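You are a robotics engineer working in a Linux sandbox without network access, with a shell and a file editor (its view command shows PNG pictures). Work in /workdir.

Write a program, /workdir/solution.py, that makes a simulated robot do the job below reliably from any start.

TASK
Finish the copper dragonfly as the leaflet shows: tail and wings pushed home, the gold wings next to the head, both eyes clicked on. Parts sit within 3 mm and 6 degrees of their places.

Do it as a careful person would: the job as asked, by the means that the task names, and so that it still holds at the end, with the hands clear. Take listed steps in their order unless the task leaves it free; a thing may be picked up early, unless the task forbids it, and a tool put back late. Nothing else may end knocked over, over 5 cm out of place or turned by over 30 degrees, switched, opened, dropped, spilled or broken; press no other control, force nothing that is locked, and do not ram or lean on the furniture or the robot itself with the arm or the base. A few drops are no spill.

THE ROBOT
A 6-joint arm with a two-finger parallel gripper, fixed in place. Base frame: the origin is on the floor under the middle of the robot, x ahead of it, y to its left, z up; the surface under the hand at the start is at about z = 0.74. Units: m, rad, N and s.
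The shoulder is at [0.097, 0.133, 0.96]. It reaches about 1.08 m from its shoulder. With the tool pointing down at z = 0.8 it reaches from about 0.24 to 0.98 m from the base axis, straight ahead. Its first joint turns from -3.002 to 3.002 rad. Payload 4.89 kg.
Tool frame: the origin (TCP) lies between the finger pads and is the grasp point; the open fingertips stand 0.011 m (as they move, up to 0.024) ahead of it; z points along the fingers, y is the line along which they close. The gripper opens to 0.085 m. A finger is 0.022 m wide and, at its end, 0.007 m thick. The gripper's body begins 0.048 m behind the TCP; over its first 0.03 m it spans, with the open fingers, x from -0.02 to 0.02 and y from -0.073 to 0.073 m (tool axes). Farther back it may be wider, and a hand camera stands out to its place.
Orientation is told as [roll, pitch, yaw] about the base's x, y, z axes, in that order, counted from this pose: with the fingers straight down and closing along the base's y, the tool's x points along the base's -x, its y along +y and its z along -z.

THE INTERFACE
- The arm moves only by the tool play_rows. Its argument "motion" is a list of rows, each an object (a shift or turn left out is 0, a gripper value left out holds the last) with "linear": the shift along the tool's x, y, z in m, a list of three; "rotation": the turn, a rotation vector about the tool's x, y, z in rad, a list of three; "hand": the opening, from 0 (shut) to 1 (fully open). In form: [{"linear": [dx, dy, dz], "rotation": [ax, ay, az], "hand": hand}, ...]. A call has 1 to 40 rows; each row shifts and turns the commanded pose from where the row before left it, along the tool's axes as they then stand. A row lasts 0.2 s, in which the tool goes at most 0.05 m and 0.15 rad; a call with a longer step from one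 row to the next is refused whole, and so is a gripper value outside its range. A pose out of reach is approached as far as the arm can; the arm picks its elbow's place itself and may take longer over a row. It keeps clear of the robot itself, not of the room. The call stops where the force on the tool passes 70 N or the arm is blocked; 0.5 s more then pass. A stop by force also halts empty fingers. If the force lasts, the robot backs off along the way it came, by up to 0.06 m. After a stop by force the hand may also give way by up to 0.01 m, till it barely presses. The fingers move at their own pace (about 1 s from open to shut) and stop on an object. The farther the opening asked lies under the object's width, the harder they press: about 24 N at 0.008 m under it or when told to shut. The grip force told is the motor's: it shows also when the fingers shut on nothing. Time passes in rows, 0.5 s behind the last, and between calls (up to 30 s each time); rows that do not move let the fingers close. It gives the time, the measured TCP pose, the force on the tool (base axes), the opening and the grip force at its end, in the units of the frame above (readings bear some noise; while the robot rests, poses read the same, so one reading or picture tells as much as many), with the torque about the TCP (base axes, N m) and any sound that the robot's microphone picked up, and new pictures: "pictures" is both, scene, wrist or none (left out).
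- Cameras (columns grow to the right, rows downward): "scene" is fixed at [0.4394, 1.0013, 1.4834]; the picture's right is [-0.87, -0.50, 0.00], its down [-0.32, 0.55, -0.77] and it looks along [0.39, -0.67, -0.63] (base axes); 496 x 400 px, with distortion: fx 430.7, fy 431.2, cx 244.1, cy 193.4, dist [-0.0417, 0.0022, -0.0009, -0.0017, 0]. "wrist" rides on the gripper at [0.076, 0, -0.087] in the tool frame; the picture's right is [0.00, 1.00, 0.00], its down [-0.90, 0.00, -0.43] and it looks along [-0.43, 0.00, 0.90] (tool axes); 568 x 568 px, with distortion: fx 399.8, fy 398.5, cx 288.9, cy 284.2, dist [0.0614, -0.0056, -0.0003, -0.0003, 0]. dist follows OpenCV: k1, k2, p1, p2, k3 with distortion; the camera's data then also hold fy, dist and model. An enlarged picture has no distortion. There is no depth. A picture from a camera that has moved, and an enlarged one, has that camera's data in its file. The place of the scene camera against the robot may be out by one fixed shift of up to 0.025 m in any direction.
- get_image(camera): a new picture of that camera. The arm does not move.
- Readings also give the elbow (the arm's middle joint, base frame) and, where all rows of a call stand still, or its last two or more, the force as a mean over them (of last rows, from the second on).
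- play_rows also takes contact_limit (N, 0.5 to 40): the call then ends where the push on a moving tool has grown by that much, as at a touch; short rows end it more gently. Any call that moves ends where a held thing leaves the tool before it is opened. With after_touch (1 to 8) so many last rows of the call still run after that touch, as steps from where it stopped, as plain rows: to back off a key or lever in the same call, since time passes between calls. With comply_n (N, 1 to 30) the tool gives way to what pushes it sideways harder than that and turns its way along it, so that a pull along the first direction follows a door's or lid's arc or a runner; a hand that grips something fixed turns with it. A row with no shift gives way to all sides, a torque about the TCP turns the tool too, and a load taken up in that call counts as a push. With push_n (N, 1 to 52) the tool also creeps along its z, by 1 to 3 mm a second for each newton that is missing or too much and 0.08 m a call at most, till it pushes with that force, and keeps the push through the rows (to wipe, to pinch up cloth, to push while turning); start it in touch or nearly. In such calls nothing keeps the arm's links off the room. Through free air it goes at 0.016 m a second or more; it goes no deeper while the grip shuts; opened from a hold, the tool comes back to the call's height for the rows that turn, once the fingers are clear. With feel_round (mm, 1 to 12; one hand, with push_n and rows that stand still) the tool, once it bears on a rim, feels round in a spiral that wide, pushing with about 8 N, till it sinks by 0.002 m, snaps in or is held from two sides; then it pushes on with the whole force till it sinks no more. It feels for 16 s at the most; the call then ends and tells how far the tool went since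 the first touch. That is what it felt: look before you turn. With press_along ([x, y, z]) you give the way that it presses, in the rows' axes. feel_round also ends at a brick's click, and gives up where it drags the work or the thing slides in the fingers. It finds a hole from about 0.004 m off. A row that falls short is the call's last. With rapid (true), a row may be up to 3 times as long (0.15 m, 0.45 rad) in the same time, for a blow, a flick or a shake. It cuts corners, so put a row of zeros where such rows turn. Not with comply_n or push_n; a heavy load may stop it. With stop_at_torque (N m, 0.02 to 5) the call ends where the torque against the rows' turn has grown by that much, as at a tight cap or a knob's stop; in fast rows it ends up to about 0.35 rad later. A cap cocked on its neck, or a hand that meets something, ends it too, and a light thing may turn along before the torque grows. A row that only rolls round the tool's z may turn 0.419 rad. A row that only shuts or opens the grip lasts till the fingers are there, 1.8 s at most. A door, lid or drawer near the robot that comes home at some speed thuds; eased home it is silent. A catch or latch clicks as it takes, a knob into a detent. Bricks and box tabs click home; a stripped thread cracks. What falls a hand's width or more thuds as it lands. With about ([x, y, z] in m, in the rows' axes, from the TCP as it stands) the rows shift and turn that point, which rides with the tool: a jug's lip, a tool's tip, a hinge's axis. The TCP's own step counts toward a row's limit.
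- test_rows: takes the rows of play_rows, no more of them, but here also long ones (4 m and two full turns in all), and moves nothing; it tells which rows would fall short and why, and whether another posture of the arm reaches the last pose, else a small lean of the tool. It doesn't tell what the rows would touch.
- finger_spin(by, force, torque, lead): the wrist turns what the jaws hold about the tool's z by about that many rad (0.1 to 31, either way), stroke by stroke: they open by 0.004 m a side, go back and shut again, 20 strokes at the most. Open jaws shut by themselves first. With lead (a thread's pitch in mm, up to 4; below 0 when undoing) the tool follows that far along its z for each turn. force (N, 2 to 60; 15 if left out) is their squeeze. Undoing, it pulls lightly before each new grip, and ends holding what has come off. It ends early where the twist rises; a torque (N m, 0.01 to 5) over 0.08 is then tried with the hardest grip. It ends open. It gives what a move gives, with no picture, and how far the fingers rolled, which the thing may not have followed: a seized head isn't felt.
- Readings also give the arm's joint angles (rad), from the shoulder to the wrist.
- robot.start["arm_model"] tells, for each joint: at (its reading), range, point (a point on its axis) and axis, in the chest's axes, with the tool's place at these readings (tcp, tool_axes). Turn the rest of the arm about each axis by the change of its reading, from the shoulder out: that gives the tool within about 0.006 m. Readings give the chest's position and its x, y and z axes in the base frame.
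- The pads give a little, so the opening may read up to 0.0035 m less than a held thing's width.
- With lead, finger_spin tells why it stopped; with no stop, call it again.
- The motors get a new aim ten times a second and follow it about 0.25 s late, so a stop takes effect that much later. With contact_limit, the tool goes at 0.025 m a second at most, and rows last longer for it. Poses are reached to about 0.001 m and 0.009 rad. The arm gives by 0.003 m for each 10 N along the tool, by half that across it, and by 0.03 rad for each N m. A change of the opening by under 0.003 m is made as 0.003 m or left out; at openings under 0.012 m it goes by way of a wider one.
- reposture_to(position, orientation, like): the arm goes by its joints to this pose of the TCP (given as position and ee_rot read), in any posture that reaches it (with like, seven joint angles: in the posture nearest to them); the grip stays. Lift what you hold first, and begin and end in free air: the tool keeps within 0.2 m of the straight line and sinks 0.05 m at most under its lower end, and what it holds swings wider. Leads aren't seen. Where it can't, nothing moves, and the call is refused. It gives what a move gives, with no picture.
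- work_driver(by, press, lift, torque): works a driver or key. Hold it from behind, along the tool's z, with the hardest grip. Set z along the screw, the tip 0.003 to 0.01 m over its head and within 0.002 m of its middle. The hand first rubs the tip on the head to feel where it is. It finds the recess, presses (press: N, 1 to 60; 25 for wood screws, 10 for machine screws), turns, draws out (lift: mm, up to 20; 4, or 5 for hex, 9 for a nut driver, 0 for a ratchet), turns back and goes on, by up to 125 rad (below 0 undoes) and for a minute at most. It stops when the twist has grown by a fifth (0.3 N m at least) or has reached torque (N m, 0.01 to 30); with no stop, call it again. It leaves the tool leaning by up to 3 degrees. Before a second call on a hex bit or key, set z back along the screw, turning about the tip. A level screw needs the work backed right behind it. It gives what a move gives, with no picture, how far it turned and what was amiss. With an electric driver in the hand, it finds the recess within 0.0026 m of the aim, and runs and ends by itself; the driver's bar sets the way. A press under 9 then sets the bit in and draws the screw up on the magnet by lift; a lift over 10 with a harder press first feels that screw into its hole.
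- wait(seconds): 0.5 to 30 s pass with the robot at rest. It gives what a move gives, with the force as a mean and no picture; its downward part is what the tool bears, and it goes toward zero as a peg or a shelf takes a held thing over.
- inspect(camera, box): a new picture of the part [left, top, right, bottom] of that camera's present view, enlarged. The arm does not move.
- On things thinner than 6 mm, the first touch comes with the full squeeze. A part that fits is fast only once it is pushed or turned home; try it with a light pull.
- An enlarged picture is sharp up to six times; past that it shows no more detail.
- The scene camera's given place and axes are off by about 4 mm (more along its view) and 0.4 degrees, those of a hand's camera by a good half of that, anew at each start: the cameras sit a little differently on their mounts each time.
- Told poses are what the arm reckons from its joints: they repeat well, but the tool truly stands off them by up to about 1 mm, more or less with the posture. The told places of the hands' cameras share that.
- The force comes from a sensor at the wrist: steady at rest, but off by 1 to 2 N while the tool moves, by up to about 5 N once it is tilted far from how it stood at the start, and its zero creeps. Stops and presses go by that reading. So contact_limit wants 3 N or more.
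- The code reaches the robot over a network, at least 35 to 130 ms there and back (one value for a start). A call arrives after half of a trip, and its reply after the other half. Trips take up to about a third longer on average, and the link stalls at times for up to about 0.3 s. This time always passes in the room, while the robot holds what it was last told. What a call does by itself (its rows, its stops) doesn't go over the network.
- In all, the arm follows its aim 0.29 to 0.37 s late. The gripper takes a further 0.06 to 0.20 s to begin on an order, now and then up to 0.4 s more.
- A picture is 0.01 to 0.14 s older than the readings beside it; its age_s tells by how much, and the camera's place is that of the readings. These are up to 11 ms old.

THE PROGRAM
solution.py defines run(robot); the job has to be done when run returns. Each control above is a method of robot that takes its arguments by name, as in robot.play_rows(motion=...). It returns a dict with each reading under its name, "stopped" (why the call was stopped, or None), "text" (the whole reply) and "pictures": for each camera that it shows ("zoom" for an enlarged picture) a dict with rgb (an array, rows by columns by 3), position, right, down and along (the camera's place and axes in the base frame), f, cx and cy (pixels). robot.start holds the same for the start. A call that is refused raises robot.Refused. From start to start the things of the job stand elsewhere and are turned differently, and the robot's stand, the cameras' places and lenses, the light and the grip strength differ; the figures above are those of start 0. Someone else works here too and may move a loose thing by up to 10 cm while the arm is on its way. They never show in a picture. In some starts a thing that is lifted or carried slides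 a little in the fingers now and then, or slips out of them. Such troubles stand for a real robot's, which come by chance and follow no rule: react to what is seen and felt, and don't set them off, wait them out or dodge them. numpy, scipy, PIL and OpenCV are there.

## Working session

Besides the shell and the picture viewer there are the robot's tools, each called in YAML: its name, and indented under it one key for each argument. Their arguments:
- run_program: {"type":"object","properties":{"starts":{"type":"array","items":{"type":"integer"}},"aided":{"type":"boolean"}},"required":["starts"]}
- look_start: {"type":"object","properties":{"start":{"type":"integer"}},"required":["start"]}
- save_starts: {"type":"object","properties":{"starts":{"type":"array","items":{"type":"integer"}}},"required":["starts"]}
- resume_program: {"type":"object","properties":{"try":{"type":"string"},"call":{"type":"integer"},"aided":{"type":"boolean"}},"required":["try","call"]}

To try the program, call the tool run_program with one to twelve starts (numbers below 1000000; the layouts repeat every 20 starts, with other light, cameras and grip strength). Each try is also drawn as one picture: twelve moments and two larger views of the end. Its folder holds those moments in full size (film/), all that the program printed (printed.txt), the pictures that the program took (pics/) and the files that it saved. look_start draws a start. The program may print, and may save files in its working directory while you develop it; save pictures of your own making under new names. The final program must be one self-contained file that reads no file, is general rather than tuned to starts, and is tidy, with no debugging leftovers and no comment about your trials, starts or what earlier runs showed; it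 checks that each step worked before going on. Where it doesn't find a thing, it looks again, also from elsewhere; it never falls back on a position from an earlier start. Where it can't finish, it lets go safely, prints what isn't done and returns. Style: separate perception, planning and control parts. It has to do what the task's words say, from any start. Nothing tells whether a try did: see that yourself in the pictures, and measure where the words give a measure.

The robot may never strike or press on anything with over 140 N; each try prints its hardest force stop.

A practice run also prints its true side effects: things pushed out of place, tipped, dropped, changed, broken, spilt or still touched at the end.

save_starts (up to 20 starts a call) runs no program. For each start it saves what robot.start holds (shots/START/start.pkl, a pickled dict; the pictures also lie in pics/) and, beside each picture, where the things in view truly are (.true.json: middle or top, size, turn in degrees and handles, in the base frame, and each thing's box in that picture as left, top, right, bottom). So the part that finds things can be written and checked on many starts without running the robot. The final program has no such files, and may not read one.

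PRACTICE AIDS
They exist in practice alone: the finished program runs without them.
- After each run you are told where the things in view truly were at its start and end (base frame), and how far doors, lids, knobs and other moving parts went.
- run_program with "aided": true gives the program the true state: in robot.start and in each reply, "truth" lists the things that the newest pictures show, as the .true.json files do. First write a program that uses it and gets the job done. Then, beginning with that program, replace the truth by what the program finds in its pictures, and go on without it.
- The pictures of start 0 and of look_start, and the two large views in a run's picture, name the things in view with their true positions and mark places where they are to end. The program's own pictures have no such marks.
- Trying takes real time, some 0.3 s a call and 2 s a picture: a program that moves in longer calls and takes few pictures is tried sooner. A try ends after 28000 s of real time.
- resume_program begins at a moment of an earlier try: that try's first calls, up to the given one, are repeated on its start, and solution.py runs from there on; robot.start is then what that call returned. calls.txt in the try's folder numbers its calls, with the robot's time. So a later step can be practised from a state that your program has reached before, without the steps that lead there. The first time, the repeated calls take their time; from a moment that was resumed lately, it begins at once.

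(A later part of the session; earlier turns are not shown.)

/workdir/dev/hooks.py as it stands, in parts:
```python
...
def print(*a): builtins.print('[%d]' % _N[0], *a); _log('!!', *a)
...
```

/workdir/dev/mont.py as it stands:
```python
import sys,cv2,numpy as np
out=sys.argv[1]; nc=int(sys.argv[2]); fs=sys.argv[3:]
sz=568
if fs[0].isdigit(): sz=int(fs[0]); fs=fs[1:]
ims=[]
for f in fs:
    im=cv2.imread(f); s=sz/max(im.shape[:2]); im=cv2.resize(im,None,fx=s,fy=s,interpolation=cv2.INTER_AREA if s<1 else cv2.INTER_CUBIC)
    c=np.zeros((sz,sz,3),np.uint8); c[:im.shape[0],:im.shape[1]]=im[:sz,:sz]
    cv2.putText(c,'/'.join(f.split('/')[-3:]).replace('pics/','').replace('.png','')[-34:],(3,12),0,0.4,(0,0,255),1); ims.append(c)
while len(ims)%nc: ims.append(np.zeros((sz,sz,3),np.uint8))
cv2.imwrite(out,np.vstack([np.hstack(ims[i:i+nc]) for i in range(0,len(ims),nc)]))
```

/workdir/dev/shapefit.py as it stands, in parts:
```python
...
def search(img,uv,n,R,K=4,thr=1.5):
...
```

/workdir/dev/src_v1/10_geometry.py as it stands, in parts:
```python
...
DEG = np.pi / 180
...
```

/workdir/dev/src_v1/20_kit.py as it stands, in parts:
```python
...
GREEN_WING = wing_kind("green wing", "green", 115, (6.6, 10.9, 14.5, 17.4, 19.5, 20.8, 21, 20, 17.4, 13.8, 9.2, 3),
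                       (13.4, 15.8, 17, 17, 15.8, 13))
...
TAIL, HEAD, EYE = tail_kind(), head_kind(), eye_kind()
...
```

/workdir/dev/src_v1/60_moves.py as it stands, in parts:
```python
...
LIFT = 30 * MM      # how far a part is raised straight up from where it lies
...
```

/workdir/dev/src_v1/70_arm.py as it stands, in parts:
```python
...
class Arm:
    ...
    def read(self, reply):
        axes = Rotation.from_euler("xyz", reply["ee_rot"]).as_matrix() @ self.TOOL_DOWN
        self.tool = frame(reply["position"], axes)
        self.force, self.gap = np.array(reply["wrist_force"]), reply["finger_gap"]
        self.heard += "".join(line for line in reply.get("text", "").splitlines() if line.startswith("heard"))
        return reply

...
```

run_program:
  starts: [1,2,3,6,8,11,12,15,16,17,18,19]

```text
start 1: the program ran to its end; ended at 483 s after 195 calls; force stops 0; side effects: none; picture: runs/020_start1/film.png
truly, at the start (base frame, m): dragonfly body middle [0.807, -0.029, 0.817], turned -160.0 degrees; narrow gold wing middle [0.611, 0.284, 0.774], turned 117.0 degrees; narrow gold wing middle [0.632, -0.252, 0.774], turned -102.0 degrees; broad green wing middle [0.69, 0.316, 0.774], turned 117.0 degrees; broad green wing middle [0.717, -0.263, 0.774], turned -102.0 degrees; jointed tail middle [0.799, -0.284, 0.774], turned -102.0 degrees; dragonfly head middle [0.846, 0.262, 0.752], turned -136.0 degrees; bead eye middle [0.517, 0.172, 0.748], turned 165.0 degrees; bead eye middle [0.574, -0.101, 0.748], turned 65.0 degrees; tail board middle [0.714, -0.265, 0.757], turned -102.0 degrees
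truly, at the end (base frame, m): dragonfly body middle [0.807, -0.029, 0.817], turned -160.0 degrees; narrow gold wing middle [0.611, 0.284, 0.774], turned 117.0 degrees; narrow gold wing middle [0.632, -0.252, 0.774], turned -102.0 degrees; broad green wing middle [0.69, 0.316, 0.774], turned 117.0 degrees; broad green wing middle [0.717, -0.263, 0.774], turned -102.0 degrees; jointed tail middle [0.799, -0.284, 0.774], turned -102.0 degrees; dragonfly head middle [0.718, 0.119, 0.754], turned -47.0 degrees; bead eye middle [0.517, 0.172, 0.748], turned 165.0 degrees; bead eye middle [0.574, -0.101, 0.748], turned 65.0 degrees; head board middle [0.687, 0.317, 0.756], turned -63.0 degrees; dragonfly leaflet middle [0.998, 0.313, 0.873], turned -79.0 degrees
[80] lay_down  
[93] Looking again, as the head slipped out of the fingers.
[127] lay_down TROUBLE 
[127] Looking again, as there is no clear way for the arm.
[135] Looking again, as the head slipped out of the fingers.
[180] lay_down  heard: thud
[194] lay_down TROUBLE heard: thud
[194] Looking again, as the head slipped out of the fingers.
[195] Not done: tail, left green wing, right green wing, left gold wing, right gold wing, head, left eye, right eye.
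pictures 67 real 495 cpu 66

start 2: the program ran to its end; ended at 651 s after 312 calls; force stops 0; side effects: none; picture: runs/020_start2/film.png
truly, at the start (base frame, m): dragonfly body middle [0.693, 0.253, 0.817], turned -10.0 degrees; narrow gold wing middle [0.554, 0.491, 0.774], turned 106.0 degrees; narrow gold wing middle [0.666, 0.003, 0.774], turned -72.0 degrees; broad green wing middle [0.638, 0.507, 0.774], turned 106.0 degrees; broad green wing middle [0.745, 0.036, 0.774], turned -72.0 degrees; jointed tail middle [0.826, 0.06, 0.774], turned -72.0 degrees; dragonfly head middle [0.729, 0.363, 0.752], turned 11.0 degrees; bead eye middle [0.487, 0.285, 0.748], turned -7.0 degrees; bead eye middle [0.529, 0.307, 0.748], turned 158.0 degrees
truly, at the end (base frame, m): dragonfly body middle [0.693, 0.253, 0.817], turned -10.0 degrees; narrow gold wing middle [0.606, 0.24, 0.905], turned -179.0 degrees; narrow gold wing middle [0.772, 0.212, 0.905], turned -21.0 degrees; broad green wing middle [0.773, 0.27, 0.903], turned 6.0 degrees; broad green wing middle [0.623, 0.294, 0.903], turned 156.0 degrees; jointed tail middle [0.71, 0.349, 0.9], turned 80.0 degrees; dragonfly head middle [0.685, 0.207, 0.887], turned -9.0 degrees; bead eye middle [0.672, 0.209, 0.904], turned -116.0 degrees; bead eye middle [0.699, 0.205, 0.904], turned -92.0 degrees; tail board middle [0.743, 0.033, 0.757], turned -72.0 degrees; head board middle [0.635, 0.509, 0.756], turned -74.0 degrees
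[78] lay_down  
[312] The dragonfly is finished.
pictures 89 real 691 cpu 64

start 3: the program ran to its end; ended at 813 s after 385 calls; force stops 0; side effects: none; picture: runs/020_start3/film.png
truly, at the start (base frame, m): dragonfly body middle [0.708, 0.15, 0.817], turned 101.0 degrees; narrow gold wing middle [0.536, 0.449, 0.774], turned 78.0 degrees; narrow gold wing middle [0.708, -0.101, 0.774], turned -81.0 degrees; broad green wing middle [0.617, 0.425, 0.774], turned 78.0 degrees; broad green wing middle [0.791, -0.08, 0.774], turned -81.0 degrees; jointed tail middle [0.875, -0.07, 0.774], turned -81.0 degrees; dragonfly head middle [0.693, 0.37, 0.772], turned -102.0 degrees; bead eye middle [0.584, 0.208, 0.748], turned -76.0 degrees; bead eye middle [0.568, 0.137, 0.748], turned 37.0 degrees; tail board middle [0.789, -0.083, 0.757], turned -81.0 degrees
truly, at the end (base frame, m): dragonfly body middle [0.708, 0.15, 0.817], turned 101.0 degrees; narrow gold wing middle [0.751, 0.072, 0.905], turned -68.0 degrees; narrow gold wing middle [0.717, 0.237, 0.905], turned 91.0 degrees; broad green wing middle [0.694, 0.069, 0.903], turned -93.0 degrees; broad green wing middle [0.664, 0.218, 0.903], turned 116.0 degrees; jointed tail middle [0.612, 0.13, 0.899], turned -168.0 degrees; dragonfly head middle [0.753, 0.159, 0.887], turned 101.0 degrees; bead eye middle [0.75, 0.172, 0.904], turned 147.0 degrees; bead eye middle [0.756, 0.146, 0.904], turned -69.0 degrees; tail board middle [0.789, -0.083, 0.757], turned -81.0 degrees; head board middle [0.615, 0.427, 0.756], turned -102.0 degrees; dragonfly leaflet middle [0.947, 0.516, 0.873], turned -82.0 degrees
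[112] Looking again, as the green wing slipped out of the fingers.
[318] Looking again, as the eye is not where it was.
[380] press  heard: snap
[385] The dragonfly is finished.
pictures 121 real 836 cpu 69

start 6: the program ran to its end; ended at 577 s after 295 calls; force stops 0; side effects: none; picture: runs/020_start6/film.png
truly, at the start (base frame, m): dragonfly body middle [0.843, 0.141, 0.817], turned -3.0 degrees; narrow gold wing middle [0.608, 0.349, 0.774], turned 82.0 degrees; narrow gold wing middle [0.68, -0.079, 0.774], turned -102.0 degrees; broad green wing middle [0.691, 0.33, 0.774], turned 82.0 degrees; broad green wing middle [0.765, -0.089, 0.774], turned -102.0 degrees; jointed tail middle [0.848, -0.109, 0.774], turned -102.0 degrees; dragonfly head middle [0.796, 0.294, 0.772], turned 131.0 degrees; bead eye middle [0.685, 0.154, 0.748], turned 113.0 degrees; bead eye middle [0.608, 0.139, 0.748], turned 16.0 degrees; head board middle [0.689, 0.333, 0.756], turned -98.0 degrees
truly, at the end (base frame, m): dragonfly body middle [0.843, 0.141, 0.817], turned -3.0 degrees; narrow gold wing middle [0.926, 0.109, 0.905], turned -15.0 degrees; narrow gold wing middle [0.758, 0.12, 0.905], turned -173.0 degrees; broad green wing middle [0.769, 0.176, 0.903], turned 162.0 degrees; broad green wing middle [0.921, 0.166, 0.903], turned 12.0 degrees; jointed tail middle [0.849, 0.239, 0.899], turned 87.0 degrees; dragonfly head middle [0.841, 0.095, 0.887], turned 176.0 degrees; bead eye middle [0.854, 0.094, 0.904], turned -91.0 degrees; bead eye middle [0.827, 0.096, 0.904], turned -66.0 degrees; tail board middle [0.762, -0.091, 0.757], turned -102.0 degrees; head board middle [0.689, 0.333, 0.756], turned -98.0 degrees
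[295] The dragonfly is finished.
pictures 87 real 655 cpu 52

start 8: the program ran to its end; ended at 822 s after 380 calls; force stops 0; side effects: none; picture: runs/020_start8/film.png
truly, at the start (base frame, m): dragonfly body middle [0.718, 0.137, 0.817], turned 98.0 degrees; narrow gold wing middle [0.497, 0.43, 0.774], turned 89.0 degrees; narrow gold wing middle [0.685, -0.088, 0.774], turned -104.0 degrees; broad green wing middle [0.581, 0.421, 0.774], turned 89.0 degrees; broad green wing middle [0.769, -0.102, 0.774], turned -104.0 degrees; jointed tail middle [0.851, -0.125, 0.774], turned -104.0 degrees; dragonfly head middle [0.756, 0.27, 0.754], turned -12.0 degrees; bead eye middle [0.588, 0.114, 0.748], turned -9.0 degrees; bead eye middle [0.493, 0.073, 0.748], turned -151.0 degrees; head board middle [0.579, 0.423, 0.756], turned -91.0 degrees
truly, at the end (base frame, m): dragonfly body middle [0.718, 0.137, 0.817], turned 98.0 degrees; narrow gold wing middle [0.756, 0.058, 0.905], turned -71.0 degrees; narrow gold wing middle [0.733, 0.224, 0.905], turned 87.0 degrees; broad green wing middle [0.678, 0.208, 0.903], turned 113.0 degrees; broad green wing middle [0.699, 0.058, 0.903], turned -97.0 degrees; jointed tail middle [0.621, 0.124, 0.9], turned -172.0 degrees; dragonfly head middle [0.764, 0.144, 0.887], turned 99.0 degrees; bead eye middle [0.766, 0.13, 0.904], turned -75.0 degrees; bead eye middle [0.762, 0.157, 0.904], turned 30.0 degrees; tail board middle [0.765, -0.103, 0.757], turned -104.0 degrees; dragonfly leaflet middle [0.954, 0.428, 0.873], turned -77.0 degrees; head board middle [0.579, 0.423, 0.756], turned -91.0 degrees
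[80] lay_down  
[123] Looking again, as the green wing slipped out of the fingers.
[288] Looking again, as the eye is not where it was.
[375] press  heard: snap
[380] The dragonfly is finished.
pictures 119 real 859 cpu 81

start 11: the program ran to its end; ended at 628 s after 308 calls; force stops 0; side effects: none; picture: runs/020_start11/film.png
truly, at the start (base frame, m): dragonfly body middle [0.707, 0.182, 0.817], turned -114.0 degrees; narrow gold wing middle [0.643, 0.466, 0.774], turned 89.0 degrees; narrow gold wing middle [0.666, -0.128, 0.774], turned -65.0 degrees; broad green wing middle [0.728, 0.457, 0.774], turned 89.0 degrees; broad green wing middle [0.74, -0.085, 0.774], turned -65.0 degrees; jointed tail middle [0.818, -0.051, 0.774], turned -65.0 degrees; dragonfly head middle [0.857, 0.407, 0.754], turned 108.0 degrees; bead eye middle [0.686, 0.304, 0.748], turned 38.0 degrees; bead eye middle [0.588, 0.189, 0.748], turned 29.0 degrees
truly, at the end (base frame, m): dragonfly body middle [0.707, 0.182, 0.817], turned -114.0 degrees; narrow gold wing middle [0.648, 0.116, 0.905], turned -126.0 degrees; narrow gold wing middle [0.718, 0.269, 0.905], turned 77.0 degrees; broad green wing middle [0.766, 0.239, 0.903], turned 51.0 degrees; broad green wing middle [0.703, 0.1, 0.903], turned -99.0 degrees; jointed tail middle [0.796, 0.141, 0.899], turned -25.0 degrees; dragonfly head middle [0.665, 0.201, 0.887], turned -114.0 degrees; bead eye middle [0.66, 0.188, 0.904], turned -39.0 degrees; bead eye middle [0.671, 0.213, 0.904], turned 152.0 degrees; head board middle [0.725, 0.46, 0.756], turned -91.0 degrees; tail board middle [0.739, -0.088, 0.757], turned -65.0 degrees
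[68] Looking again, as the tail slipped out of the fingers.
[308] The dragonfly is finished.
pictures 95 real 682 cpu 54

start 12: the program ran to its end; ended at 903 s after 431 calls; force stops 0; side effects: none; picture: runs/020_start12/film.png
truly, at the start (base frame, m): dragonfly body middle [0.658, 0.241, 0.817], turned 142.0 degrees; narrow gold wing middle [0.602, 0.463, 0.774], turned 100.0 degrees; narrow gold wing middle [0.549, -0.002, 0.774], turned -108.0 degrees; broad green wing middle [0.687, 0.471, 0.774], turned 100.0 degrees; broad green wing middle [0.632, -0.021, 0.774], turned -108.0 degrees; jointed tail middle [0.712, -0.049, 0.774], turned -108.0 degrees; dragonfly head middle [0.796, 0.477, 0.772], turned 61.0 degrees; bead eye middle [0.515, 0.343, 0.748], turned -130.0 degrees; bead eye middle [0.521, 0.158, 0.748], turned 79.0 degrees; head board middle [0.685, 0.473, 0.756], turned -80.0 degrees; tail board middle [0.629, -0.022, 0.757], turned -108.0 degrees
truly, at the end (base frame, m): dragonfly body middle [0.658, 0.242, 0.817], turned 142.0 degrees; narrow gold wing middle [0.608, 0.315, 0.905], turned 131.0 degrees; narrow gold wing middle [0.74, 0.211, 0.905], turned -27.0 degrees; broad green wing middle [0.58, 0.266, 0.903], turned 157.0 degrees; broad green wing middle [0.699, 0.171, 0.903], turned -53.0 degrees; jointed tail middle [0.597, 0.164, 0.899], turned -128.0 degrees; dragonfly head middle [0.924, 0.208, 0.754], turned -56.0 degrees; bead eye middle [0.515, 0.343, 0.748], turned -130.0 degrees; bead eye middle [0.521, 0.158, 0.748], turned 79.0 degrees; head board middle [0.686, 0.473, 0.756], turned -79.0 degrees; tail board middle [0.629, -0.022, 0.757], turned -108.0 degrees; dragonfly leaflet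 middle [1.005, 0.418, 0.873], turned -77.0 degrees
truly, parts that move: small shipping carton left wall turns from 90 (shut) to 0 (open) degrees: 2 at the start, 2 to 2 on the way, 2 at the end; small shipping carton left top flap turns from 90 (shut) to 0 (open) degrees: 0 at the start, 0 to 0 on the way, 0 at the end; small shipping carton front top flap turns from 90 (shut) to 0 (open) degrees: 0 at the start, 0 to 0 on the way, 0 at the end
[208] Looking again, as the head slipped out of the fingers.
[282] Looking again, as the head is not to be seen.
[355] Looking again, as the head is not to be seen.
[430] Looking again, as the head is not to be seen.
[431] Not done: head, left eye, right eye.
pictures 169 real 956 cpu 102

start 15: the program ran to its end; ended at 897 s after 434 calls; force stops 0; side effects: none; picture: runs/020_start15/film.png
truly, at the start (base frame, m): dragonfly body middle [0.913, 0.111, 0.817], turned -162.0 degrees; narrow gold wing middle [0.747, 0.4, 0.774], turned 97.0 degrees; narrow gold wing middle [0.775, -0.176, 0.774], turned -57.0 degrees; broad green wing middle [0.832, 0.403, 0.774], turned 97.0 degrees; broad green wing middle [0.842, -0.123, 0.774], turned -57.0 degrees; jointed tail middle [0.914, -0.078, 0.774], turned -57.0 degrees; dragonfly head middle [0.976, 0.356, 0.752], turned 105.0 degrees; bead eye middle [0.791, 0.149, 0.748], turned 68.0 degrees; bead eye middle [0.701, 0.129, 0.748], turned -72.0 degrees
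truly, at the end (base frame, m): dragonfly body middle [0.913, 0.111, 0.817], turned -162.0 degrees; narrow gold wing middle [0.747, 0.4, 0.774], turned 97.0 degrees; narrow gold wing middle [0.775, -0.176, 0.774], turned -57.0 degrees; broad green wing middle [1.008, 0.11, 0.777], turned 18.0 degrees; broad green wing middle [0.85, 0.06, 0.903], turned -147.0 degrees; jointed tail middle [0.943, 0.018, 0.9], turned -72.0 degrees; dragonfly head middle [0.746, 0.25, 0.754], turned -130.0 degrees; bead eye middle [0.791, 0.149, 0.748], turned 68.0 degrees; bead eye middle [0.701, 0.129, 0.748], turned -72.0 degrees; tail board middle [0.841, -0.127, 0.757], turned -57.0 degrees; head board middle [0.829, 0.405, 0.756], turned -83.0 degrees
[68] lay_down TROUBLE heard: thud
[68] Looking again, as the head slipped out of the fingers.
[112] lay_down  heard: thud
[135] lay_down  heard: thud
[178] Looking again, as the green wing slipped out of the fingers.
[277] Looking again, as the right green wing does not go in.
[309] Looking again, as the right green wing is not on its seat.
[369] Looking again, as the right green wing is not to be seen.
[433] Looking again, as the right green wing is not to be seen.
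[434] Not done: right green wing, left gold wing, right gold wing, head, left eye, right eye.
pictures 162 real 957 cpu 119

start 16: the program ran to its end; ended at 960 s after 452 calls; force stops 0; side effects: none; picture: runs/020_start16/film.png
truly, at the start (base frame, m): dragonfly body middle [0.633, 0.311, 0.817], turned 87.0 degrees; narrow gold wing middle [0.589, 0.517, 0.774], turned 106.0 degrees; narrow gold wing middle [0.57, -0.057, 0.774], turned -94.0 degrees; broad green wing middle [0.673, 0.533, 0.774], turned 106.0 degrees; broad green wing middle [0.655, -0.056, 0.774], turned -94.0 degrees; jointed tail middle [0.739, -0.065, 0.774], turned -94.0 degrees; dragonfly head middle [0.787, 0.353, 0.754], turned 38.0 degrees; bead eye middle [0.488, 0.227, 0.748], turned 16.0 degrees; bead eye middle [0.624, 0.106, 0.748], turned 15.0 degrees; tail board middle [0.652, -0.059, 0.757], turned -94.0 degrees
truly, at the end (base frame, m): dragonfly body middle [0.634, 0.311, 0.817], turned 87.0 degrees; narrow gold wing middle [0.656, 0.226, 0.905], turned -82.0 degrees; narrow gold wing middle [0.664, 0.394, 0.905], turned 76.0 degrees; broad green wing middle [0.608, 0.389, 0.903], turned 102.0 degrees; broad green wing middle [0.6, 0.237, 0.903], turned -108.0 degrees; jointed tail middle [0.536, 0.316, 0.899], turned 177.0 degrees; dragonfly head middle [0.679, 0.309, 0.887], turned 87.0 degrees; bead eye middle [0.679, 0.296, 0.904], turned -46.0 degrees; bead eye middle [0.68, 0.323, 0.904], turned -109.0 degrees; head board middle [0.67, 0.535, 0.756], turned -74.0 degrees; dragonfly leaflet middle [0.979, 0.542, 0.873], turned -78.0 degrees; tail board middle [0.652, -0.059, 0.757], turned -94.0 degrees
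[75] Looking again, as the tail slipped out of the fingers.
[143] Looking again, as the tail slipped out of the fingers.
[259] Looking again, as the gold wing slipped out of the fingers.
[400] Looking again, as the eye is not where it was.
[452] The dragonfly is finished.
pictures 153 real 1014 cpu 101

start 17: the program ran to its end; ended at 706 s after 341 calls; force stops 0; side effects: df eye1 is still touched; picture: runs/020_start17/film.png
truly, at the start (base frame, m): dragonfly body middle [0.9, -0.022, 0.817], turned -99.0 degrees; narrow gold wing middle [0.623, 0.242, 0.774], turned 91.0 degrees; narrow gold wing middle [0.664, -0.251, 0.774], turned -105.0 degrees; broad green wing middle [0.708, 0.236, 0.774], turned 91.0 degrees; broad green wing middle [0.748, -0.266, 0.774], turned -105.0 degrees; jointed tail middle [0.829, -0.29, 0.774], turned -105.0 degrees; dragonfly head middle [0.76, 0.132, 0.752], turned 167.0 degrees; bead eye middle [0.66, -0.007, 0.748], turned 17.0 degrees; bead eye middle [0.654, 0.094, 0.748], turned 38.0 degrees; head board middle [0.705, 0.239, 0.756], turned -89.0 degrees
truly, at the end (base frame, m): dragonfly body middle [0.9, -0.022, 0.817], turned -99.0 degrees; narrow gold wing middle [0.887, 0.066, 0.905], turned 92.0 degrees; narrow gold wing middle [0.86, -0.1, 0.905], turned -110.0 degrees; broad green wing middle [0.942, 0.049, 0.903], turned 66.0 degrees; broad green wing middle [0.917, -0.102, 0.903], turned -84.0 degrees; jointed tail middle [0.997, -0.037, 0.9], turned -9.0 degrees; dragonfly head middle [0.855, -0.014, 0.887], turned 81.0 degrees; bead eye middle [0.604, -0.045, 0.748], turned -11.0 degrees; bead eye middle [0.72, 0.02, 0.835], turned -79.0 degrees; head board middle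 [0.705, 0.239, 0.756], turned -89.0 degrees; tail board middle [0.745, -0.268, 0.757], turned -105.0 degrees; dragonfly leaflet middle [0.98, 0.389, 0.873], turned -84.0 degrees
[79] lay_down  
[255] Looking again, as the eye slipped out of the fingers.
[292] Looking again, as the eye is not to be made out in the fingers.
[314] Looking again, as the eye is not to be made out in the fingers.
[338] Looking again, as the eye is not to be made out in the fingers.
[341] lay_down TROUBLE 
[341] Stopping here, as the eye is not to be made out in the fingers.
[341] Not done: left eye, right eye.
pictures 114 real 800 cpu 85

start 18: the program ran to its end; ended at 567 s after 279 calls; force stops 0; side effects: none; picture: runs/020_start18/film.png
truly, at the start (base frame, m): dragonfly body middle [0.96, 0.085, 0.817], turned -142.0 degrees; narrow gold wing middle [0.725, 0.447, 0.774], turned 65.0 degrees; narrow gold wing middle [0.774, -0.137, 0.774], turned -102.0 degrees; broad green wing middle [0.799, 0.405, 0.774], turned 65.0 degrees; broad green wing middle [0.859, -0.147, 0.774], turned -102.0 degrees; jointed tail middle [0.942, -0.166, 0.774], turned -102.0 degrees; dragonfly head middle [0.791, 0.301, 0.754], turned -18.0 degrees; bead eye middle [0.808, 0.117, 0.748], turned 36.0 degrees; bead eye middle [0.726, 0.082, 0.748], turned 30.0 degrees
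truly, at the end (base frame, m): dragonfly body middle [0.96, 0.085, 0.817], turned -142.0 degrees; narrow gold wing middle [1.01, 0.158, 0.905], turned 49.0 degrees; narrow gold wing middle [0.877, 0.055, 0.905], turned -153.0 degrees; broad green wing middle [1.038, 0.109, 0.903], turned 23.0 degrees; broad green wing middle [0.918, 0.015, 0.903], turned -127.0 degrees; jointed tail middle [1.021, 0.008, 0.899], turned -52.0 degrees; dragonfly head middle [0.932, 0.122, 0.887], turned -142.0 degrees; bead eye middle [0.921, 0.113, 0.904], turned 44.0 degrees; bead eye middle [0.942, 0.13, 0.904], turned -175.0 degrees; tail board middle [0.856, -0.149, 0.757], turned -102.0 degrees; head board middle [0.797, 0.408, 0.756], turned -115.0 degrees; dragonfly leaflet middle [1.113, 0.488, 0.873], turned -74.0 degrees
[279] The dragonfly is finished.
pictures 83 real 608 cpu 42

start 19: the program ran to its end; ended at 993 s after 457 calls; force stops 0; side effects: none; picture: runs/020_start19/film.png
truly, at the start (base frame, m): dragonfly body middle [0.954, 0.17, 0.817], turned 14.0 degrees; narrow gold wing middle [0.658, 0.481, 0.774], turned 60.0 degrees; narrow gold wing middle [0.705, -0.07, 0.774], turned -101.0 degrees; broad green wing middle [0.728, 0.432, 0.774], turned 60.0 degrees; broad green wing middle [0.789, -0.08, 0.774], turned -101.0 degrees; jointed tail middle [0.872, -0.099, 0.774], turned -101.0 degrees; dragonfly head middle [0.923, 0.326, 0.754], turned 95.0 degrees; bead eye middle [0.655, 0.213, 0.748], turned 31.0 degrees; bead eye middle [0.613, 0.238, 0.748], turned -111.0 degrees
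truly, at the end (base frame, m): dragonfly body middle [0.954, 0.17, 0.817], turned 14.0 degrees; narrow gold wing middle [0.878, 0.125, 0.905], turned -155.0 degrees; narrow gold wing middle [1.042, 0.164, 0.905], turned 2.0 degrees; broad green wing middle [0.873, 0.181, 0.903], turned 179.0 degrees; broad green wing middle [1.02, 0.217, 0.903], turned 29.0 degrees; jointed tail middle [0.93, 0.266, 0.899], turned 104.0 degrees; dragonfly head middle [0.964, 0.126, 0.887], turned -166.0 degrees; bead eye middle [0.978, 0.129, 0.904], turned -163.0 degrees; bead eye middle [0.951, 0.123, 0.904], turned -139.0 degrees; tail board middle [0.786, -0.081, 0.757], turned -101.0 degrees
[82] lay_down  
[243] lay_down  
[254] Looking again, as the head slipped out of the fingers.
[291] Looking again, as the head slipped out of the fingers.
[378] press  heard: snap
[385] press  heard: snap
[402] Looking again, as the eye slipped out of the fingers.
[457] The dragonfly is finished.
pictures 139 real 999 cpu 82
```

```bash
cd /workdir; sed -n '/TAKE/,$p' runs/020_start1/log.txt | grep -v "body True\|survey" | cut -c1-135; echo; sed -n '/TAKE/,/\[140\]/p' runs/020_start15/log.txt | grep -v "body True\|survey" | head -32| cut -c1-135; python - <<'EOF'
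exec(open('/workdir/dev/off.py').read())
print([(i,round(g.width*1000),round(g.lean/DEG)) for i,g in enumerate(HEAD.grasps)])
EOF
```

```text
[53] TAKE head 23 cost 14.4 stopover
[55]   part head  s=0.88 n=[295] x1 [0.4 0.5 0.3] [-0.1 -0.  -0.1]
[59]   part head  s=0.89 n=[318] x1 [0.9 0.  0.3] [-0.3  0.1  0. ]
[67]   held True s=0.92 n=[290] x1 [ 0.  -0.3 -0. ] [-0.2 -0.1  0.1] gap 49.6
[71]   held True s=0.87 n=[279] x1 [-1.1  0.2 -1.9] [0.1 0.  0.1] gap 49.6
[73]     stop: stopped in row 9: the force on the tool changed by 
[80] find_part head True s=0.89 n=[213, 197] x7 [730.2 130.2 751.7] [730.2 130.2 751.6] z [0.1, 0.99, 0.05]
[80] !! lay_down  
[80] TAKE head 23 cost 14.4 stopover
[82]   part head  s=0.86 n=[311] x1 [-0.   0.6 -0. ] [ 0.1 -0.1  0.1]
[86]   part head  s=0.86 n=[322] x1 [-0.3  0.5  0.4] [-0.1 -0.2 -0. ]
[93]     stop: stopped in row 3: the held thing left the tool; th 
[93] !! Looking again, as the head slipped out of the fingers.
[113] find_part head True s=0.89 n=[212, 194] x7 [727.4 130.6 755.4] [730.2 131.1 751.3] z [-0.09, 0.99, 0.05]
[113] TAKE head 22 cost 10.2 stopover
[115]   part head  s=0.82 n=[312] x1 [-0.1  1.1 -0.3] [ 0.2 -0.1 -0.2]
[119]   part head  s=0.95 n=[346] x1 [-0.2  1.   0.4] [-0.2 -0.2 -0.2]
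[127]   held True s=0.88 n=[275] x3 [-2.  -2.7 -0.2] [ 0.4 -0.   8. ] gap 47.7
[127] !! lay_down TROUBLE 
[127] !! Looking again, as there is no clear way for the arm.
[135]     stop: stopped in row 8: the held thing left the tool; th ['heard: thud']
[135] !! Looking again, as the head slipped out of the fingers.
[154] find_part head True s=0.87 n=[196, 215] x7 [540.1 420.5 755.4] [540.9 422.9 751.1] z [0.08, 1.0, 0.05]
[154] TAKE head 23 cost 14.2 stopover
[156]   part head  s=0.87 n=[305] x1 [-0.2  0.7  0.3] [0.2 0.  0.1]
[160]   part head  s=0.88 n=[325] x1 [0.4 0.8 0.2] [-0.4  0.1  0.3]
[168]   held True s=0.90 n=[282] x1 [-0.3 -0.1 -0. ] [-0.1 -0.4 -0.1] gap 49.6
[172]   held True s=0.84 n=[280] x1 [-0.5  0.3 -1.5] [ 0.1 -0.   0. ] gap 49.6
[174]     stop: stopped in row 9: the force on the tool changed by 
[180] find_part head True s=0.89 n=[216, 202] x7 [730.2 130.2 752.2] [730.7 129.  752.1] z [0.1, 0.99, 0.05]
[180] !! lay_down  heard: thud
[180] TAKE head 16 cost 8.8 stopover
[182]   part head  s=0.86 n=[310] x1 [0.1 0.5 0. ] [ 0.1 -0.1  0. ]
[186]   part head  s=0.92 n=[352] x1 [-0.2  0.5  0.7] [-0.2 -0.1 -0.3]
[193]   held True s=0.89 n=[323] x1 [-1.   0.4 -1.1] [-0.1 -0.5 -0.4] gap 49.1
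[194]     stop: stopped in row 5: the held thing left the tool; th 
[194] !! lay_down TROUBLE heard: thud
[194] !! Looking again, as the head slipped out of the fingers.
[195] !! Not done: tail, left green wing, right green wing, left gold wing, right gold wing, head, left eye, right eye.

[53] TAKE head 29 cost 13.2 stopover
[55]   part head  s=0.87 n=[298] x1 [-0.1  0.4 -0.4] [0.  0.  0.1]
[59]   part head  s=0.87 n=[330] x1 [-0.1 -0.  -0.3] [ 0.  -0.   0.1]
[65]   held True s=0.93 n=[301] x1 [-0.5  0.5  0.5] [-0.2 -0.3 -0.3] gap 49.6
[68]     stop: stopped in row 5: the held thing left the tool; th ['heard: thud']
[68] !! lay_down TROUBLE heard: thud
[68] !! Looking again, as the head slipped out of the fingers.
[88] find_part head True s=0.92 n=[198, 195] x7 [ 803.3 -400.7  754.9] [ 804.7 -402.2  751.1] z [0.09, 0.99, 0.05]
[88] TAKE head 28 cost 12.3 stopover
[90]   part head  s=0.89 n=[301] x1 [0.  0.5 0.3] [0. 0. 0.]
[94]   part head  s=0.95 n=[322] x1 [-0.5 -0.5  0.4] [ 0. -0.  0.]
[100]   held True s=0.93 n=[278] x1 [ 0.5  0.1 -0.5] [ 0.1  0.  -0.4] gap 49.6
[103]   held True s=0.93 n=[274] x1 [0.2 0.4 1.6] [-0.   0.1 -0.2] gap 49.6
[105]     stop: stopped in row 10: the force on the tool changed b 
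[112] find_part head True s=0.84 n=[218] x7 [749.8 229.8 751.6] [749.5 230.8 751.4] z [0.09, 0.99, 0.05]
[112] !! lay_down  heard: thud
[112] TAKE head 16 cost 8.7 stopover
[114]   part head  s=0.90 n=[317] x1 [-0.   0.3  0.1] [-0.  0.  0.]
[118]   part head  s=0.95 n=[352] x1 [-0.   0.5 -0. ] [-0.1 -0.   0.1]
[124]   held True s=0.93 n=[325] x1 [-0.7  0.2 -1.1] [ 0.1 -0.4 -0.6] gap 48.8
[127]   held True s=0.92 n=[318] x1 [-0.4 -0.9 -0.1] [-0.2  0.1  0. ] gap 48.8
[129]     stop: stopped in row 7: the force on the tool changed by 
[135] find_part head True s=0.95 n=[243, 230] x7 [760.  240.  754.4] [760.3 241.1 754.4] z [-0.0, -0.0, 1.0]
[135] !! lay_down  heard: thud
[135] TAKE tail 0 cost 0.1 
[137]   part tail  s=0.84 n=[357] x1 [-0.   0.1 -0.3] [0.  0.1 0. ]
[141]   part tail  s=0.90 n=[391] x1 [-0.   0.5 -0.2] [-0.   0.1 -0. ]
[147]   held True s=0.86 n=[373] x1 [ 0.5 -0.6  0.1] [0.  0.1 0.1] gap 14.5
[150]   held True s=0.86 n=[369] x1 [-0.2 -0.2  0.5] [ 0.   2.5 -0.4] gap 14.5
[154]   held True s=0.87 n=[276] x1 [ 0.  -0.1 -0. ] [-0.  -0.3  0.2] gap 14.5
[159] PUSH tail 0.2 [ 0.2 -0.4  0. ] F [ 1.4 -0.2  0.1]  39.9 stopped in row 29
[163]   fitted tail True s=0.94 n=[81] x1 [ 0.3 -0.  -0. ] [-0.   1.7 -0.5]
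[(0, 23, 0), (1, 23, 12), (2, 23, 24), (3, 23, 36), (4, 23, -12), (5, 23, -24), (6, 23, -36), (7, 23, 0), (8, 23, 12), (9, 23, 24), (10, 23, -12), (11, 23, -24), (12, 49, 0), (13, 49, 15), (14, 49, 30), (15, 49, 43), (16, 49, 55), (17, 49, -15), (18, 49, -30), (19, 49, -43), (20, 49, -55), (21, 49, 0), (22, 49, 70), (23, 49, 87), (24, 49, 110), (25, 49, 122), (26, 49, 145), (27, 49, -70), (28, 49, -87), (29, 49, -110), (30, 49, -122), (31, 49, -145), (32, 22, 90), (33, 22, -90), (34, 22, 90), (35, 22, -90), (36, 22, 90), (37, 22, -90), (38, 22, 90), (39, 22, -90), (40, 22, 90), (41, 22, -90)]
```

```bash
cd /workdir && for s in 12 19; do grep -B5 "head slipped" runs/020_start$s/log.txt | grep -v "body True\|survey" | cut -c1-125; done; grep -h -A3 "TAKE head" runs/020_start{2,17,8}/log.txt | grep "TAKE\|held" | cut -c1-125; grep -h "held.*gap 4" runs/0{19,20}_start{0,3,4,6,7,11,16,18}/log.txt 2>/dev/null | awk '{printf "%s ",$NF}'; python dev/mont.py pics/a.png 4 400 runs/020_start1/o067_th.jpg runs/020_start1/o127_th.jpg runs/020_start1/o193_th.jpg runs/020_start15/o065_th.jpg $(ls runs/020_start12/o20*_th.jpg | head -1) $(ls runs/020_start19/o25[0-4]_th.jpg runs/020_start19/o2[89]?_th.jpg 2>/dev/null| head -3)
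```

```text
[193] TAKE head 21 cost 0.8 
[195]   part head  s=0.84 n=[367] x1 [ 1.1 -0.8  0.8] [-0.2 -0.1 -0. ]
[199]   part head  s=0.97 n=[349] x1 [ 1.4 -0.5  0.3] [ 0.2  0.  -0.1]
[207]   held True s=0.98 n=[285] x1 [ 1.   0.6 -0. ] [0.5 0.2 0. ] gap 49.0
[208]     stop: stopped in row 28: the held thing left the tool; t ['heard: thud']
[208] !! Looking again, as the head slipped out of the fingers.
[243] !! lay_down  
[243] TAKE head 10 cost 2.8 
[245]   part head  s=0.94 n=[344] x1 [-0.2 -0.   0.5] [-0.2 -0.3  0.1]
[249]   part head  s=0.84 n=[349] x1 [-0.3 -0.4  0.4] [-0.   0.1 -0. ]
[254]     stop: stopped in row 4: the held thing left the tool; th 
[254] !! Looking again, as the head slipped out of the fingers.
--
[276] TAKE head 10 cost 2.8 
[278]   part head  s=0.93 n=[348] x1 [-0.1 -0.   0.5] [-0.2 -0.3  0. ]
[282]   part head  s=0.84 n=[355] x1 [-0.3 -0.5  0.3] [-0.  0. -0.]
[290]   held True s=0.92 n=[249] x1 [ 0.3  0.9 -0.1] [0.1 0.  0.1] gap 23.2
[291]     stop: stopped in row 14: the held thing left the tool; t ['heard: thud']
[291] !! Looking again, as the head slipped out of the fingers.
[53] TAKE head 19 cost 6.8 stopover
[67]   held True s=0.93 n=[290] x1 [-0.6  0.7  0. ] [-0.   0.3 -0.1] gap 49.6
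[219] TAKE head 12 cost 0.2 
[53] TAKE head 16 cost 8.9 stopover
[67]   held True s=0.87 n=[320] x1 [ 0.6  0.1 -1.1] [ 0.2 -0.1 -0.2] gap 48.7
[212] TAKE head 12 cost 0.2 
[226]   held True s=0.98 n=[288] x1 [ 0.7 -0.   0.3] [-0.2  0.4 -0.1] gap 49.1
[57] TAKE head 12 cost 3.4 stopover
[68]   held True s=0.96 n=[285] x1 [ 0.7 -0.1 -0.2] [-0.1  0.3  0. ] gap 49.1
[255] TAKE head 12 cost 0.2 
49.5 49.5 49.5 49.5 49.5 49.2 49.2 49.2 49.6 49.6 49.6 49.2 48.8 48.8 49.1 49.1 49.1 49.6 49.6 49.6 
```

View /workdir/pics/a.png

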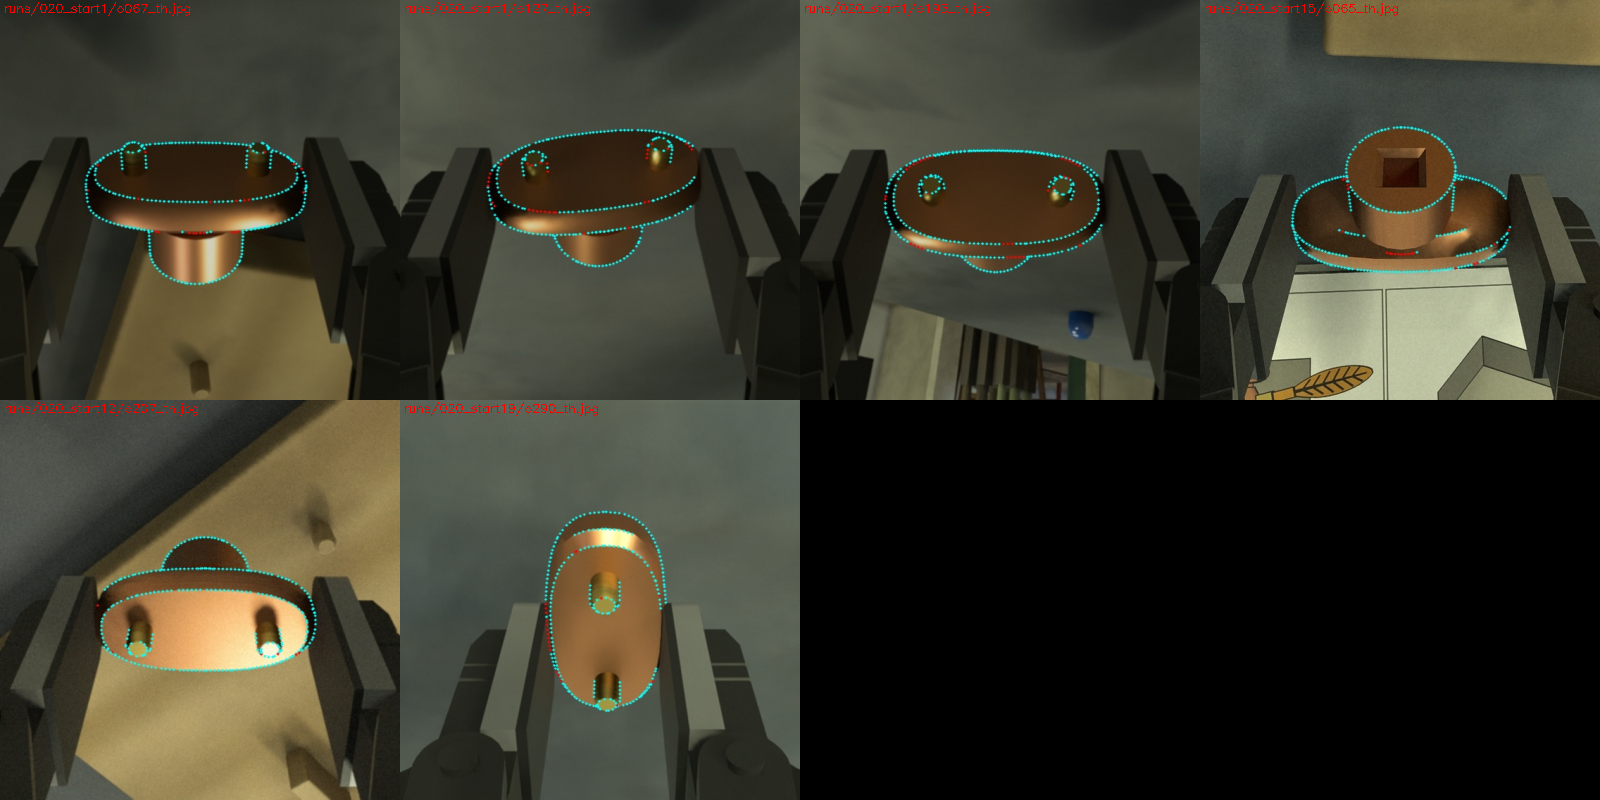

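```bash
cd /workdir && cat > dev/slips.py <<'EOF'
import glob,re,sys
for f in sorted(sum([glob.glob(f'/workdir/runs/{p}_start*/log.txt') for p in sys.argv[1:]],[])):
    out=[];cur=None
    for l in open(f):
        m=re.search(r'TAKE (\w+).*? (\d+) cost',l)
        if m: cur=[m[1][:2]+m[2],0,'']; out.append(cur)
        m=re.search(r'held \w+ .* x\d+ \[(.*?)\] \[(.*?)\] gap',l)
        if m and cur:
            t=[float(x) for x in m[1].split()]; r=[float(x) for x in m[2].split()]
            d=(t[0]**2+t[1]**2+t[2]**2)**.5; a=max(map(abs,r))
            if cur[1] and (d>2 or a>2): cur[2]+='(%.0fmm,%.0fd)'%(d,a)
            cur[1]+=1
        if 'slipped' in l and cur: cur[2]+='!LIFT' if cur[1]==0 else '!CARRY%d'%cur[1]
    print(f.split('/')[3].replace('start',''),' '.join(c[0]+c[2] for c in out))
EOF
python dev/slips.py 019 020; python - <<'EOF'
exec(open('/workdir/dev/off.py').read())
for k in (TAIL,GREEN_WING,EYE): print(k.name,[(i,g.cost,round(g.lean/DEG)) for i,g in enumerate(k.grasps)])
EOF
```

```text
019_0 he12(3mm,0d) ey3 ta0 gr5(2mm,2d) gr1!LIFT gr1(1mm,3d) go0(2mm,0d)(2mm,0d) go0 he12(3mm,0d) ey4(2mm,1d) ey0!CARRY1 ey0
019_4 ta0 gr10 gr14 go14 go14 he12 ey0 ey0
019_5 ta0(2mm,2d) gr14 gr0 go0 go5 he12(2mm,3d)(2mm,5d) ey3 ey0
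019_7 ta0 gr1 gr0!CARRY1 gr11 go8 go0(1mm,4d) he13 ey3(2mm,2d)(3mm,1d) ey0(3mm,1d)
020_1 he23(2mm,0d) he23!LIFT he22!CARRY1 he23 he16!CARRY1
020_11 ta0!CARRY1 ta24 gr0 gr0(2mm,0d)(1mm,3d) go0 go0(0mm,2d) he8(2mm,0d) ey4(2mm,0d) ey0
020_12 ta0 gr0(1mm,6d) gr0 go0 go5(2mm,3d) he21!CARRY1
020_15 he29!CARRY1 he28 he16 ta0(1mm,2d) gr1!CARRY1 gr1 gr14(4mm,1d)(1mm,3d)(3mm,1d)
020_16 ta0!CARRY1 ta0!CARRY1 ta19 gr0 gr0(1mm,4d) go9!LIFT go0(2mm,6d) go9 he12 ey3 ey0 ey1
020_17 he16 ta0(2mm,3d) gr0 gr14 go0 go14(1mm,4d)(1mm,7d) he12(1mm,6d) ey0!LIFT ey0
020_18 ta0 gr2(2mm,4d) gr14(1mm,7d) go2 go0(1mm,2d) he13 ey0 ey1(2mm,1d)
020_19 he1 ta24(2mm,0d) gr14(2mm,4d) gr9 go14 go2(2mm,0d) he10(2mm,0d) he10!LIFT he10!CARRY1 he10(2mm,0d) ey3(3mm,5d)(5mm,8d) ey3!CARRY1 ey3
020_2 he19 ta0 gr0 gr0 go1 go5 he12 ey3 ey1
020_3 ta0(2mm,2d) gr0!CARRY1 gr14 gr0 go5(2mm,0d) go0(2mm,4d) he12(3mm,6d) ey0 ey4 ey0(4mm,1d)(3mm,16d)
020_6 ta0(2mm,0d) gr14(4mm,1d) gr10 go14 go17 he10 ey4(2mm,0d) ey0
020_8 he12(3mm,10d) ta0 gr0!LIFT gr0(2mm,0d) gr0 go8(2mm,2d)(0mm,3d) go0 he12 ey4 ey0(2mm,0d) ey0(4mm,8d)(2mm,2d)
tail [(0, 0.0, 0), (1, 0.0, 12), (2, 0.0, 24), (3, 0.0, 36), (4, 0.0, -12), (5, 0.0, -24), (6, 0.0, -36), (7, 0.3, 0), (8, 0.3, 12), (9, 0.3, 24), (10, 0.3, 36), (11, 0.3, -12), (12, 0.3, -24), (13, 0.3, -36), (14, 0.6, 0), (15, 0.6, 18), (16, 0.6, 36), (17, 0.6, -18), (18, 0.6, -36), (19, 0.6, 0), (20, 0.6, 18), (21, 0.6, 36), (22, 0.6, -18), (23, 0.6, -36), (24, 0.9, 0), (25, 0.9, 24), (26, 0.9, -24), (27, 0.9, 0), (28, 0.9, 24), (29, 0.9, -24)]
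green wing [(0, 0.0, 0), (1, 0.0, 10), (2, 0.0, 20), (3, 0.0, -10), (4, 0.0, -20), (5, 0.3, 0), (6, 0.3, 10), (7, 0.3, 20), (8, 0.3, -10), (9, 0.3, -20), (10, 0.4, 0), (11, 0.4, 10), (12, 0.4, 20), (13, 0.4, 35), (14, 0.4, -10), (15, 0.4, -20), (16, 0.4, -35), (17, 0.7, 0), (18, 0.7, 10), (19, 0.7, 20), (20, 0.7, 35), (21, 0.7, -10), (22, 0.7, -20), (23, 0.7, -35)]
eye [(0, 0.0, 0), (1, 0.0, 12), (2, 0.0, 24), (3, 0.0, -12), (4, 0.0, -24), (5, 0.2, 40), (6, 0.2, -40), (7, 0.2, 55), (8, 0.2, -55), (9, 0.2, 90), (10, 0.2, -90)]
```

```bash
cd /workdir; sed -n '/slipped/,/\[282\]/p' runs/020_start12/log.txt | grep "find_part" | cut -c1-125; echo; sed -n '/green wing slipped/,/\[369\]/p' runs/020_start15/log.txt | grep -v "body True\|survey\|fitted.*True" | cut -c1-125; echo;  sed -n '/eye slipped/,/\[292\]/p' runs/020_start17/log.txt | grep -v "body True\|survey\|fitted.*True" | cut -c1-125
```

```text
[228] find_part head False s=0.51 n=[261] x15 [921.7 209.4 756.1]
[232] find_part head False s=0.41 n=[234, 225] x15 [437.9 600.3 756.1]
[236] find_part head False s=0.50 n=[201] x15 [ 518.8 -491.8  756.1]
[240] find_part head False s=0.51 n=[224] x15 [1003.4 -493.7  756.1]
[245] find_part head False s=0.41 n=[197] x15 [1042.7 -489.6  756.1]
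[263] find_part head False s=0.52 n=[203] x15 [920.3 209.3 756.1]
[267] find_part head False s=0.59 n=[203] x15 [443.  682.2 756.1]
[271] find_part head False s=0.45 n=[203] x15 [692.2 355.4 756.1]
[275] find_part head False s=0.42 n=[200, 198] x15 [442.8 518.5 756.1]
[280] find_part head False s=0.51 n=[229] x15 [ 697.9 -853.9  756.1]

[178] !! Looking again, as the green wing slipped out of the fingers.
[198] find_part green wing True s=0.94 n=[177] x7 [813.7 258.9 769.9] [843.4 262.1 743.9] z [-0.03, 0.01, 1.0]
[202] find_part head True s=0.90 n=[251, 234] x7 [746.1 247.5 754.9] [744.3 250.6 754.4] z [0.0, -0.0, 1.0]
[204] TAKE green wing 1 cost 1.0 
[206]   part green wing  s=0.90 n=[343] x1 [-0.1 -0.2  0.1] [0.3 0.3 0.1]
[210]   part green wing  s=0.87 n=[210] x1 [-0.   0.3 -0.1] [0.  0.  0.1]
[216]   held True s=0.86 n=[251] x1 [ 0.5 -1.   0.2] [0.1 0.4 0.2] gap 12.1
[219]   held True s=0.84 n=[228] x1 [ 1.8  0.8 -0.3] [ 0.  -0.2  0. ] gap 12.1
[223]   held True s=0.86 n=[164] x1 [-0.4 -0.5 -0. ] [ 0.   0.2 -0.2] gap 12.1
[228] PUSH left green wing 0.1 [ 0.1 -0.3 -0.2] F [0.8 0.  0.1]  39.8 stopped in row 29
[232] TAKE green wing 14 cost 1.4 
[234]   part green wing  s=0.88 n=[230] x1 [0.2 0.5 0.1] [0.1 0.1 0. ]
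[238]   part green wing  s=0.82 n=[254] x1 [-0.6  0.2  0.1] [-0.1  0.5  0. ]
[246]   held True s=0.90 n=[286] x1 [ 0.8 -0.5 -1.3] [-0.1 -0.4 -0.1] gap 12.1
[250]   held True s=0.82 n=[286] x1 [ 1.7  0.6 -3.8] [-0.1 -0.8 -0. ] gap 12.1
[254]   held True s=0.81 n=[187] x1 [-0.1 -0.2  0.4] [-0.  -0.1 -0. ] gap 12.1
[257] PUSH right green wing 22.1 [22.1 -0.4  0.9] F [1.5 0.  0. ]  39.7 stopped in row 7:
[259]   held True s=0.84 n=[188] x1 [-0.2  0.2  1. ] [ 0.   0.3 -0.1] gap 12.1
[261] PUSH right green wing 21.7 [21.7 -0.2  1.9] F [ 0.6 -0.2  0.2]  39.7 stopped in row 7:
[263]   held True s=0.79 n=[187] x6 [-0.4 -0.1  0.6] [ 0.1  3.3 -0. ] gap 12.1
[265] PUSH right green wing 20.9 [20.9 -0.1 -1.3] F [ 1.1 -0.2 -0.9]  39.5 stopped in row 7:
[267]   held True s=0.79 n=[183] x1 [-0.1  0.2  0.1] [0.  0.  0.1] gap 12.1
[269] PUSH right green wing 21.4 [21.4  1.  -0. ] F [1.4 0.4 1. ]  39.7 stopped in row 6:
[271]   held True s=0.80 n=[193] x1 [ 0.1 -0.   0.2] [-0.  0.  0.] gap 12.1
[276] PUSH right green wing 20.1 [20.1 -1.2 -1.9] F [ 1.1 -0.5 -1.1]  39.8 stopped in row 8:
[277] !! Looking again, as the right green wing does not go in.
[297]   held True s=0.78 n=[293] x1 [ 1.5  0.3 -2. ] [ 0.  -0.8 -0.1] gap 12.1
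[301]   held True s=0.77 n=[189] x1 [-0.1 -0.   0.1] [ 0.   0.1 -0. ] gap 12.1
[303] PUSH right green wing 3.9 [3.9 0.1 2.1] F [ 1.3 -0.6  3.1]  39.9 stopped in row 25
[307]   fitted right green wing False s=0.42 n=[90] x7 [0. 0. 0.] [-0.  0.  0.]
[309]   fitted right green wing False s=0.37 n=[52] x7 [-0.  0. -0.] [ 0. -0.  0.]
[309] !! Looking again, as the right green wing is not on its seat.
[310]     miss [ 0.3  0.  -0.6] [-0.2 -0.4  0.4]
[322]     miss [ 2.  -1.6  0.6] [-0.4 -0.2  0.3]
[329] find_part green wing False s=0.50 n=[36] x15 [931.5  90.1 769.9]
[333] find_part green wing False s=0.50 n=[132, 116] x15 [1031.3  121.1  769.9]
[337] find_part green wing False s=0.66 n=[127] x15 [1004.7  112.4  769.9]
[352]     miss [0.6 0.2 1.9] [-0.2  0.3  0.1]
[355] find_part green wing False s=0.57 n=[0, 36] x15 [933.9  80.1 769.9]
[359] find_part green wing False s=0.49 n=[0, 48] x15 [966.   96.4 769.9]
[363] find_part green wing False s=0.54 n=[151] x15 [1021.   122.9  769.9]
[367] find_part green wing False s=0.56 n=[0, 50] x15 [933.5 105.4 769.9]

[255] !! Looking again, as the eye slipped out of the fingers.
[275] find_part eye True s=0.93 n=[68] x7 [599.8 -44.1 755.4] [603.4 -47.1 748.6] z [0.0, -0.0, 1.0]
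[279] TAKE eye 0 cost 0.0 
[281]   part eye  s=0.94 n=[83] x1 [-0.4  0.9 -0.1] [-0.1 -0.  -0. ]
[285]   part eye  s=0.95 n=[131] x1 [ 0.4 -0.2 -0.5] [-0.  -0.3  0.4]
[292]   held False s=0.35 n=[87] x227 [0. 0. 0.] [0. 0. 0.] gap 14.5
```

```bash
cd /workdir && python dev/mont.py pics/a.png 4 420 runs/020_start12/o226_fp.jpg runs/020_start15/o246_th.jpg runs/020_start15/o250_th.jpg runs/020_start15/o301_th.jpg  runs/020_start15/o335_fp.jpg runs/020_start17/o281_tp.jpg runs/020_start17/o285_tp.jpg runs/020_start17/o292_th.jpg
```

```text
(no output)
```

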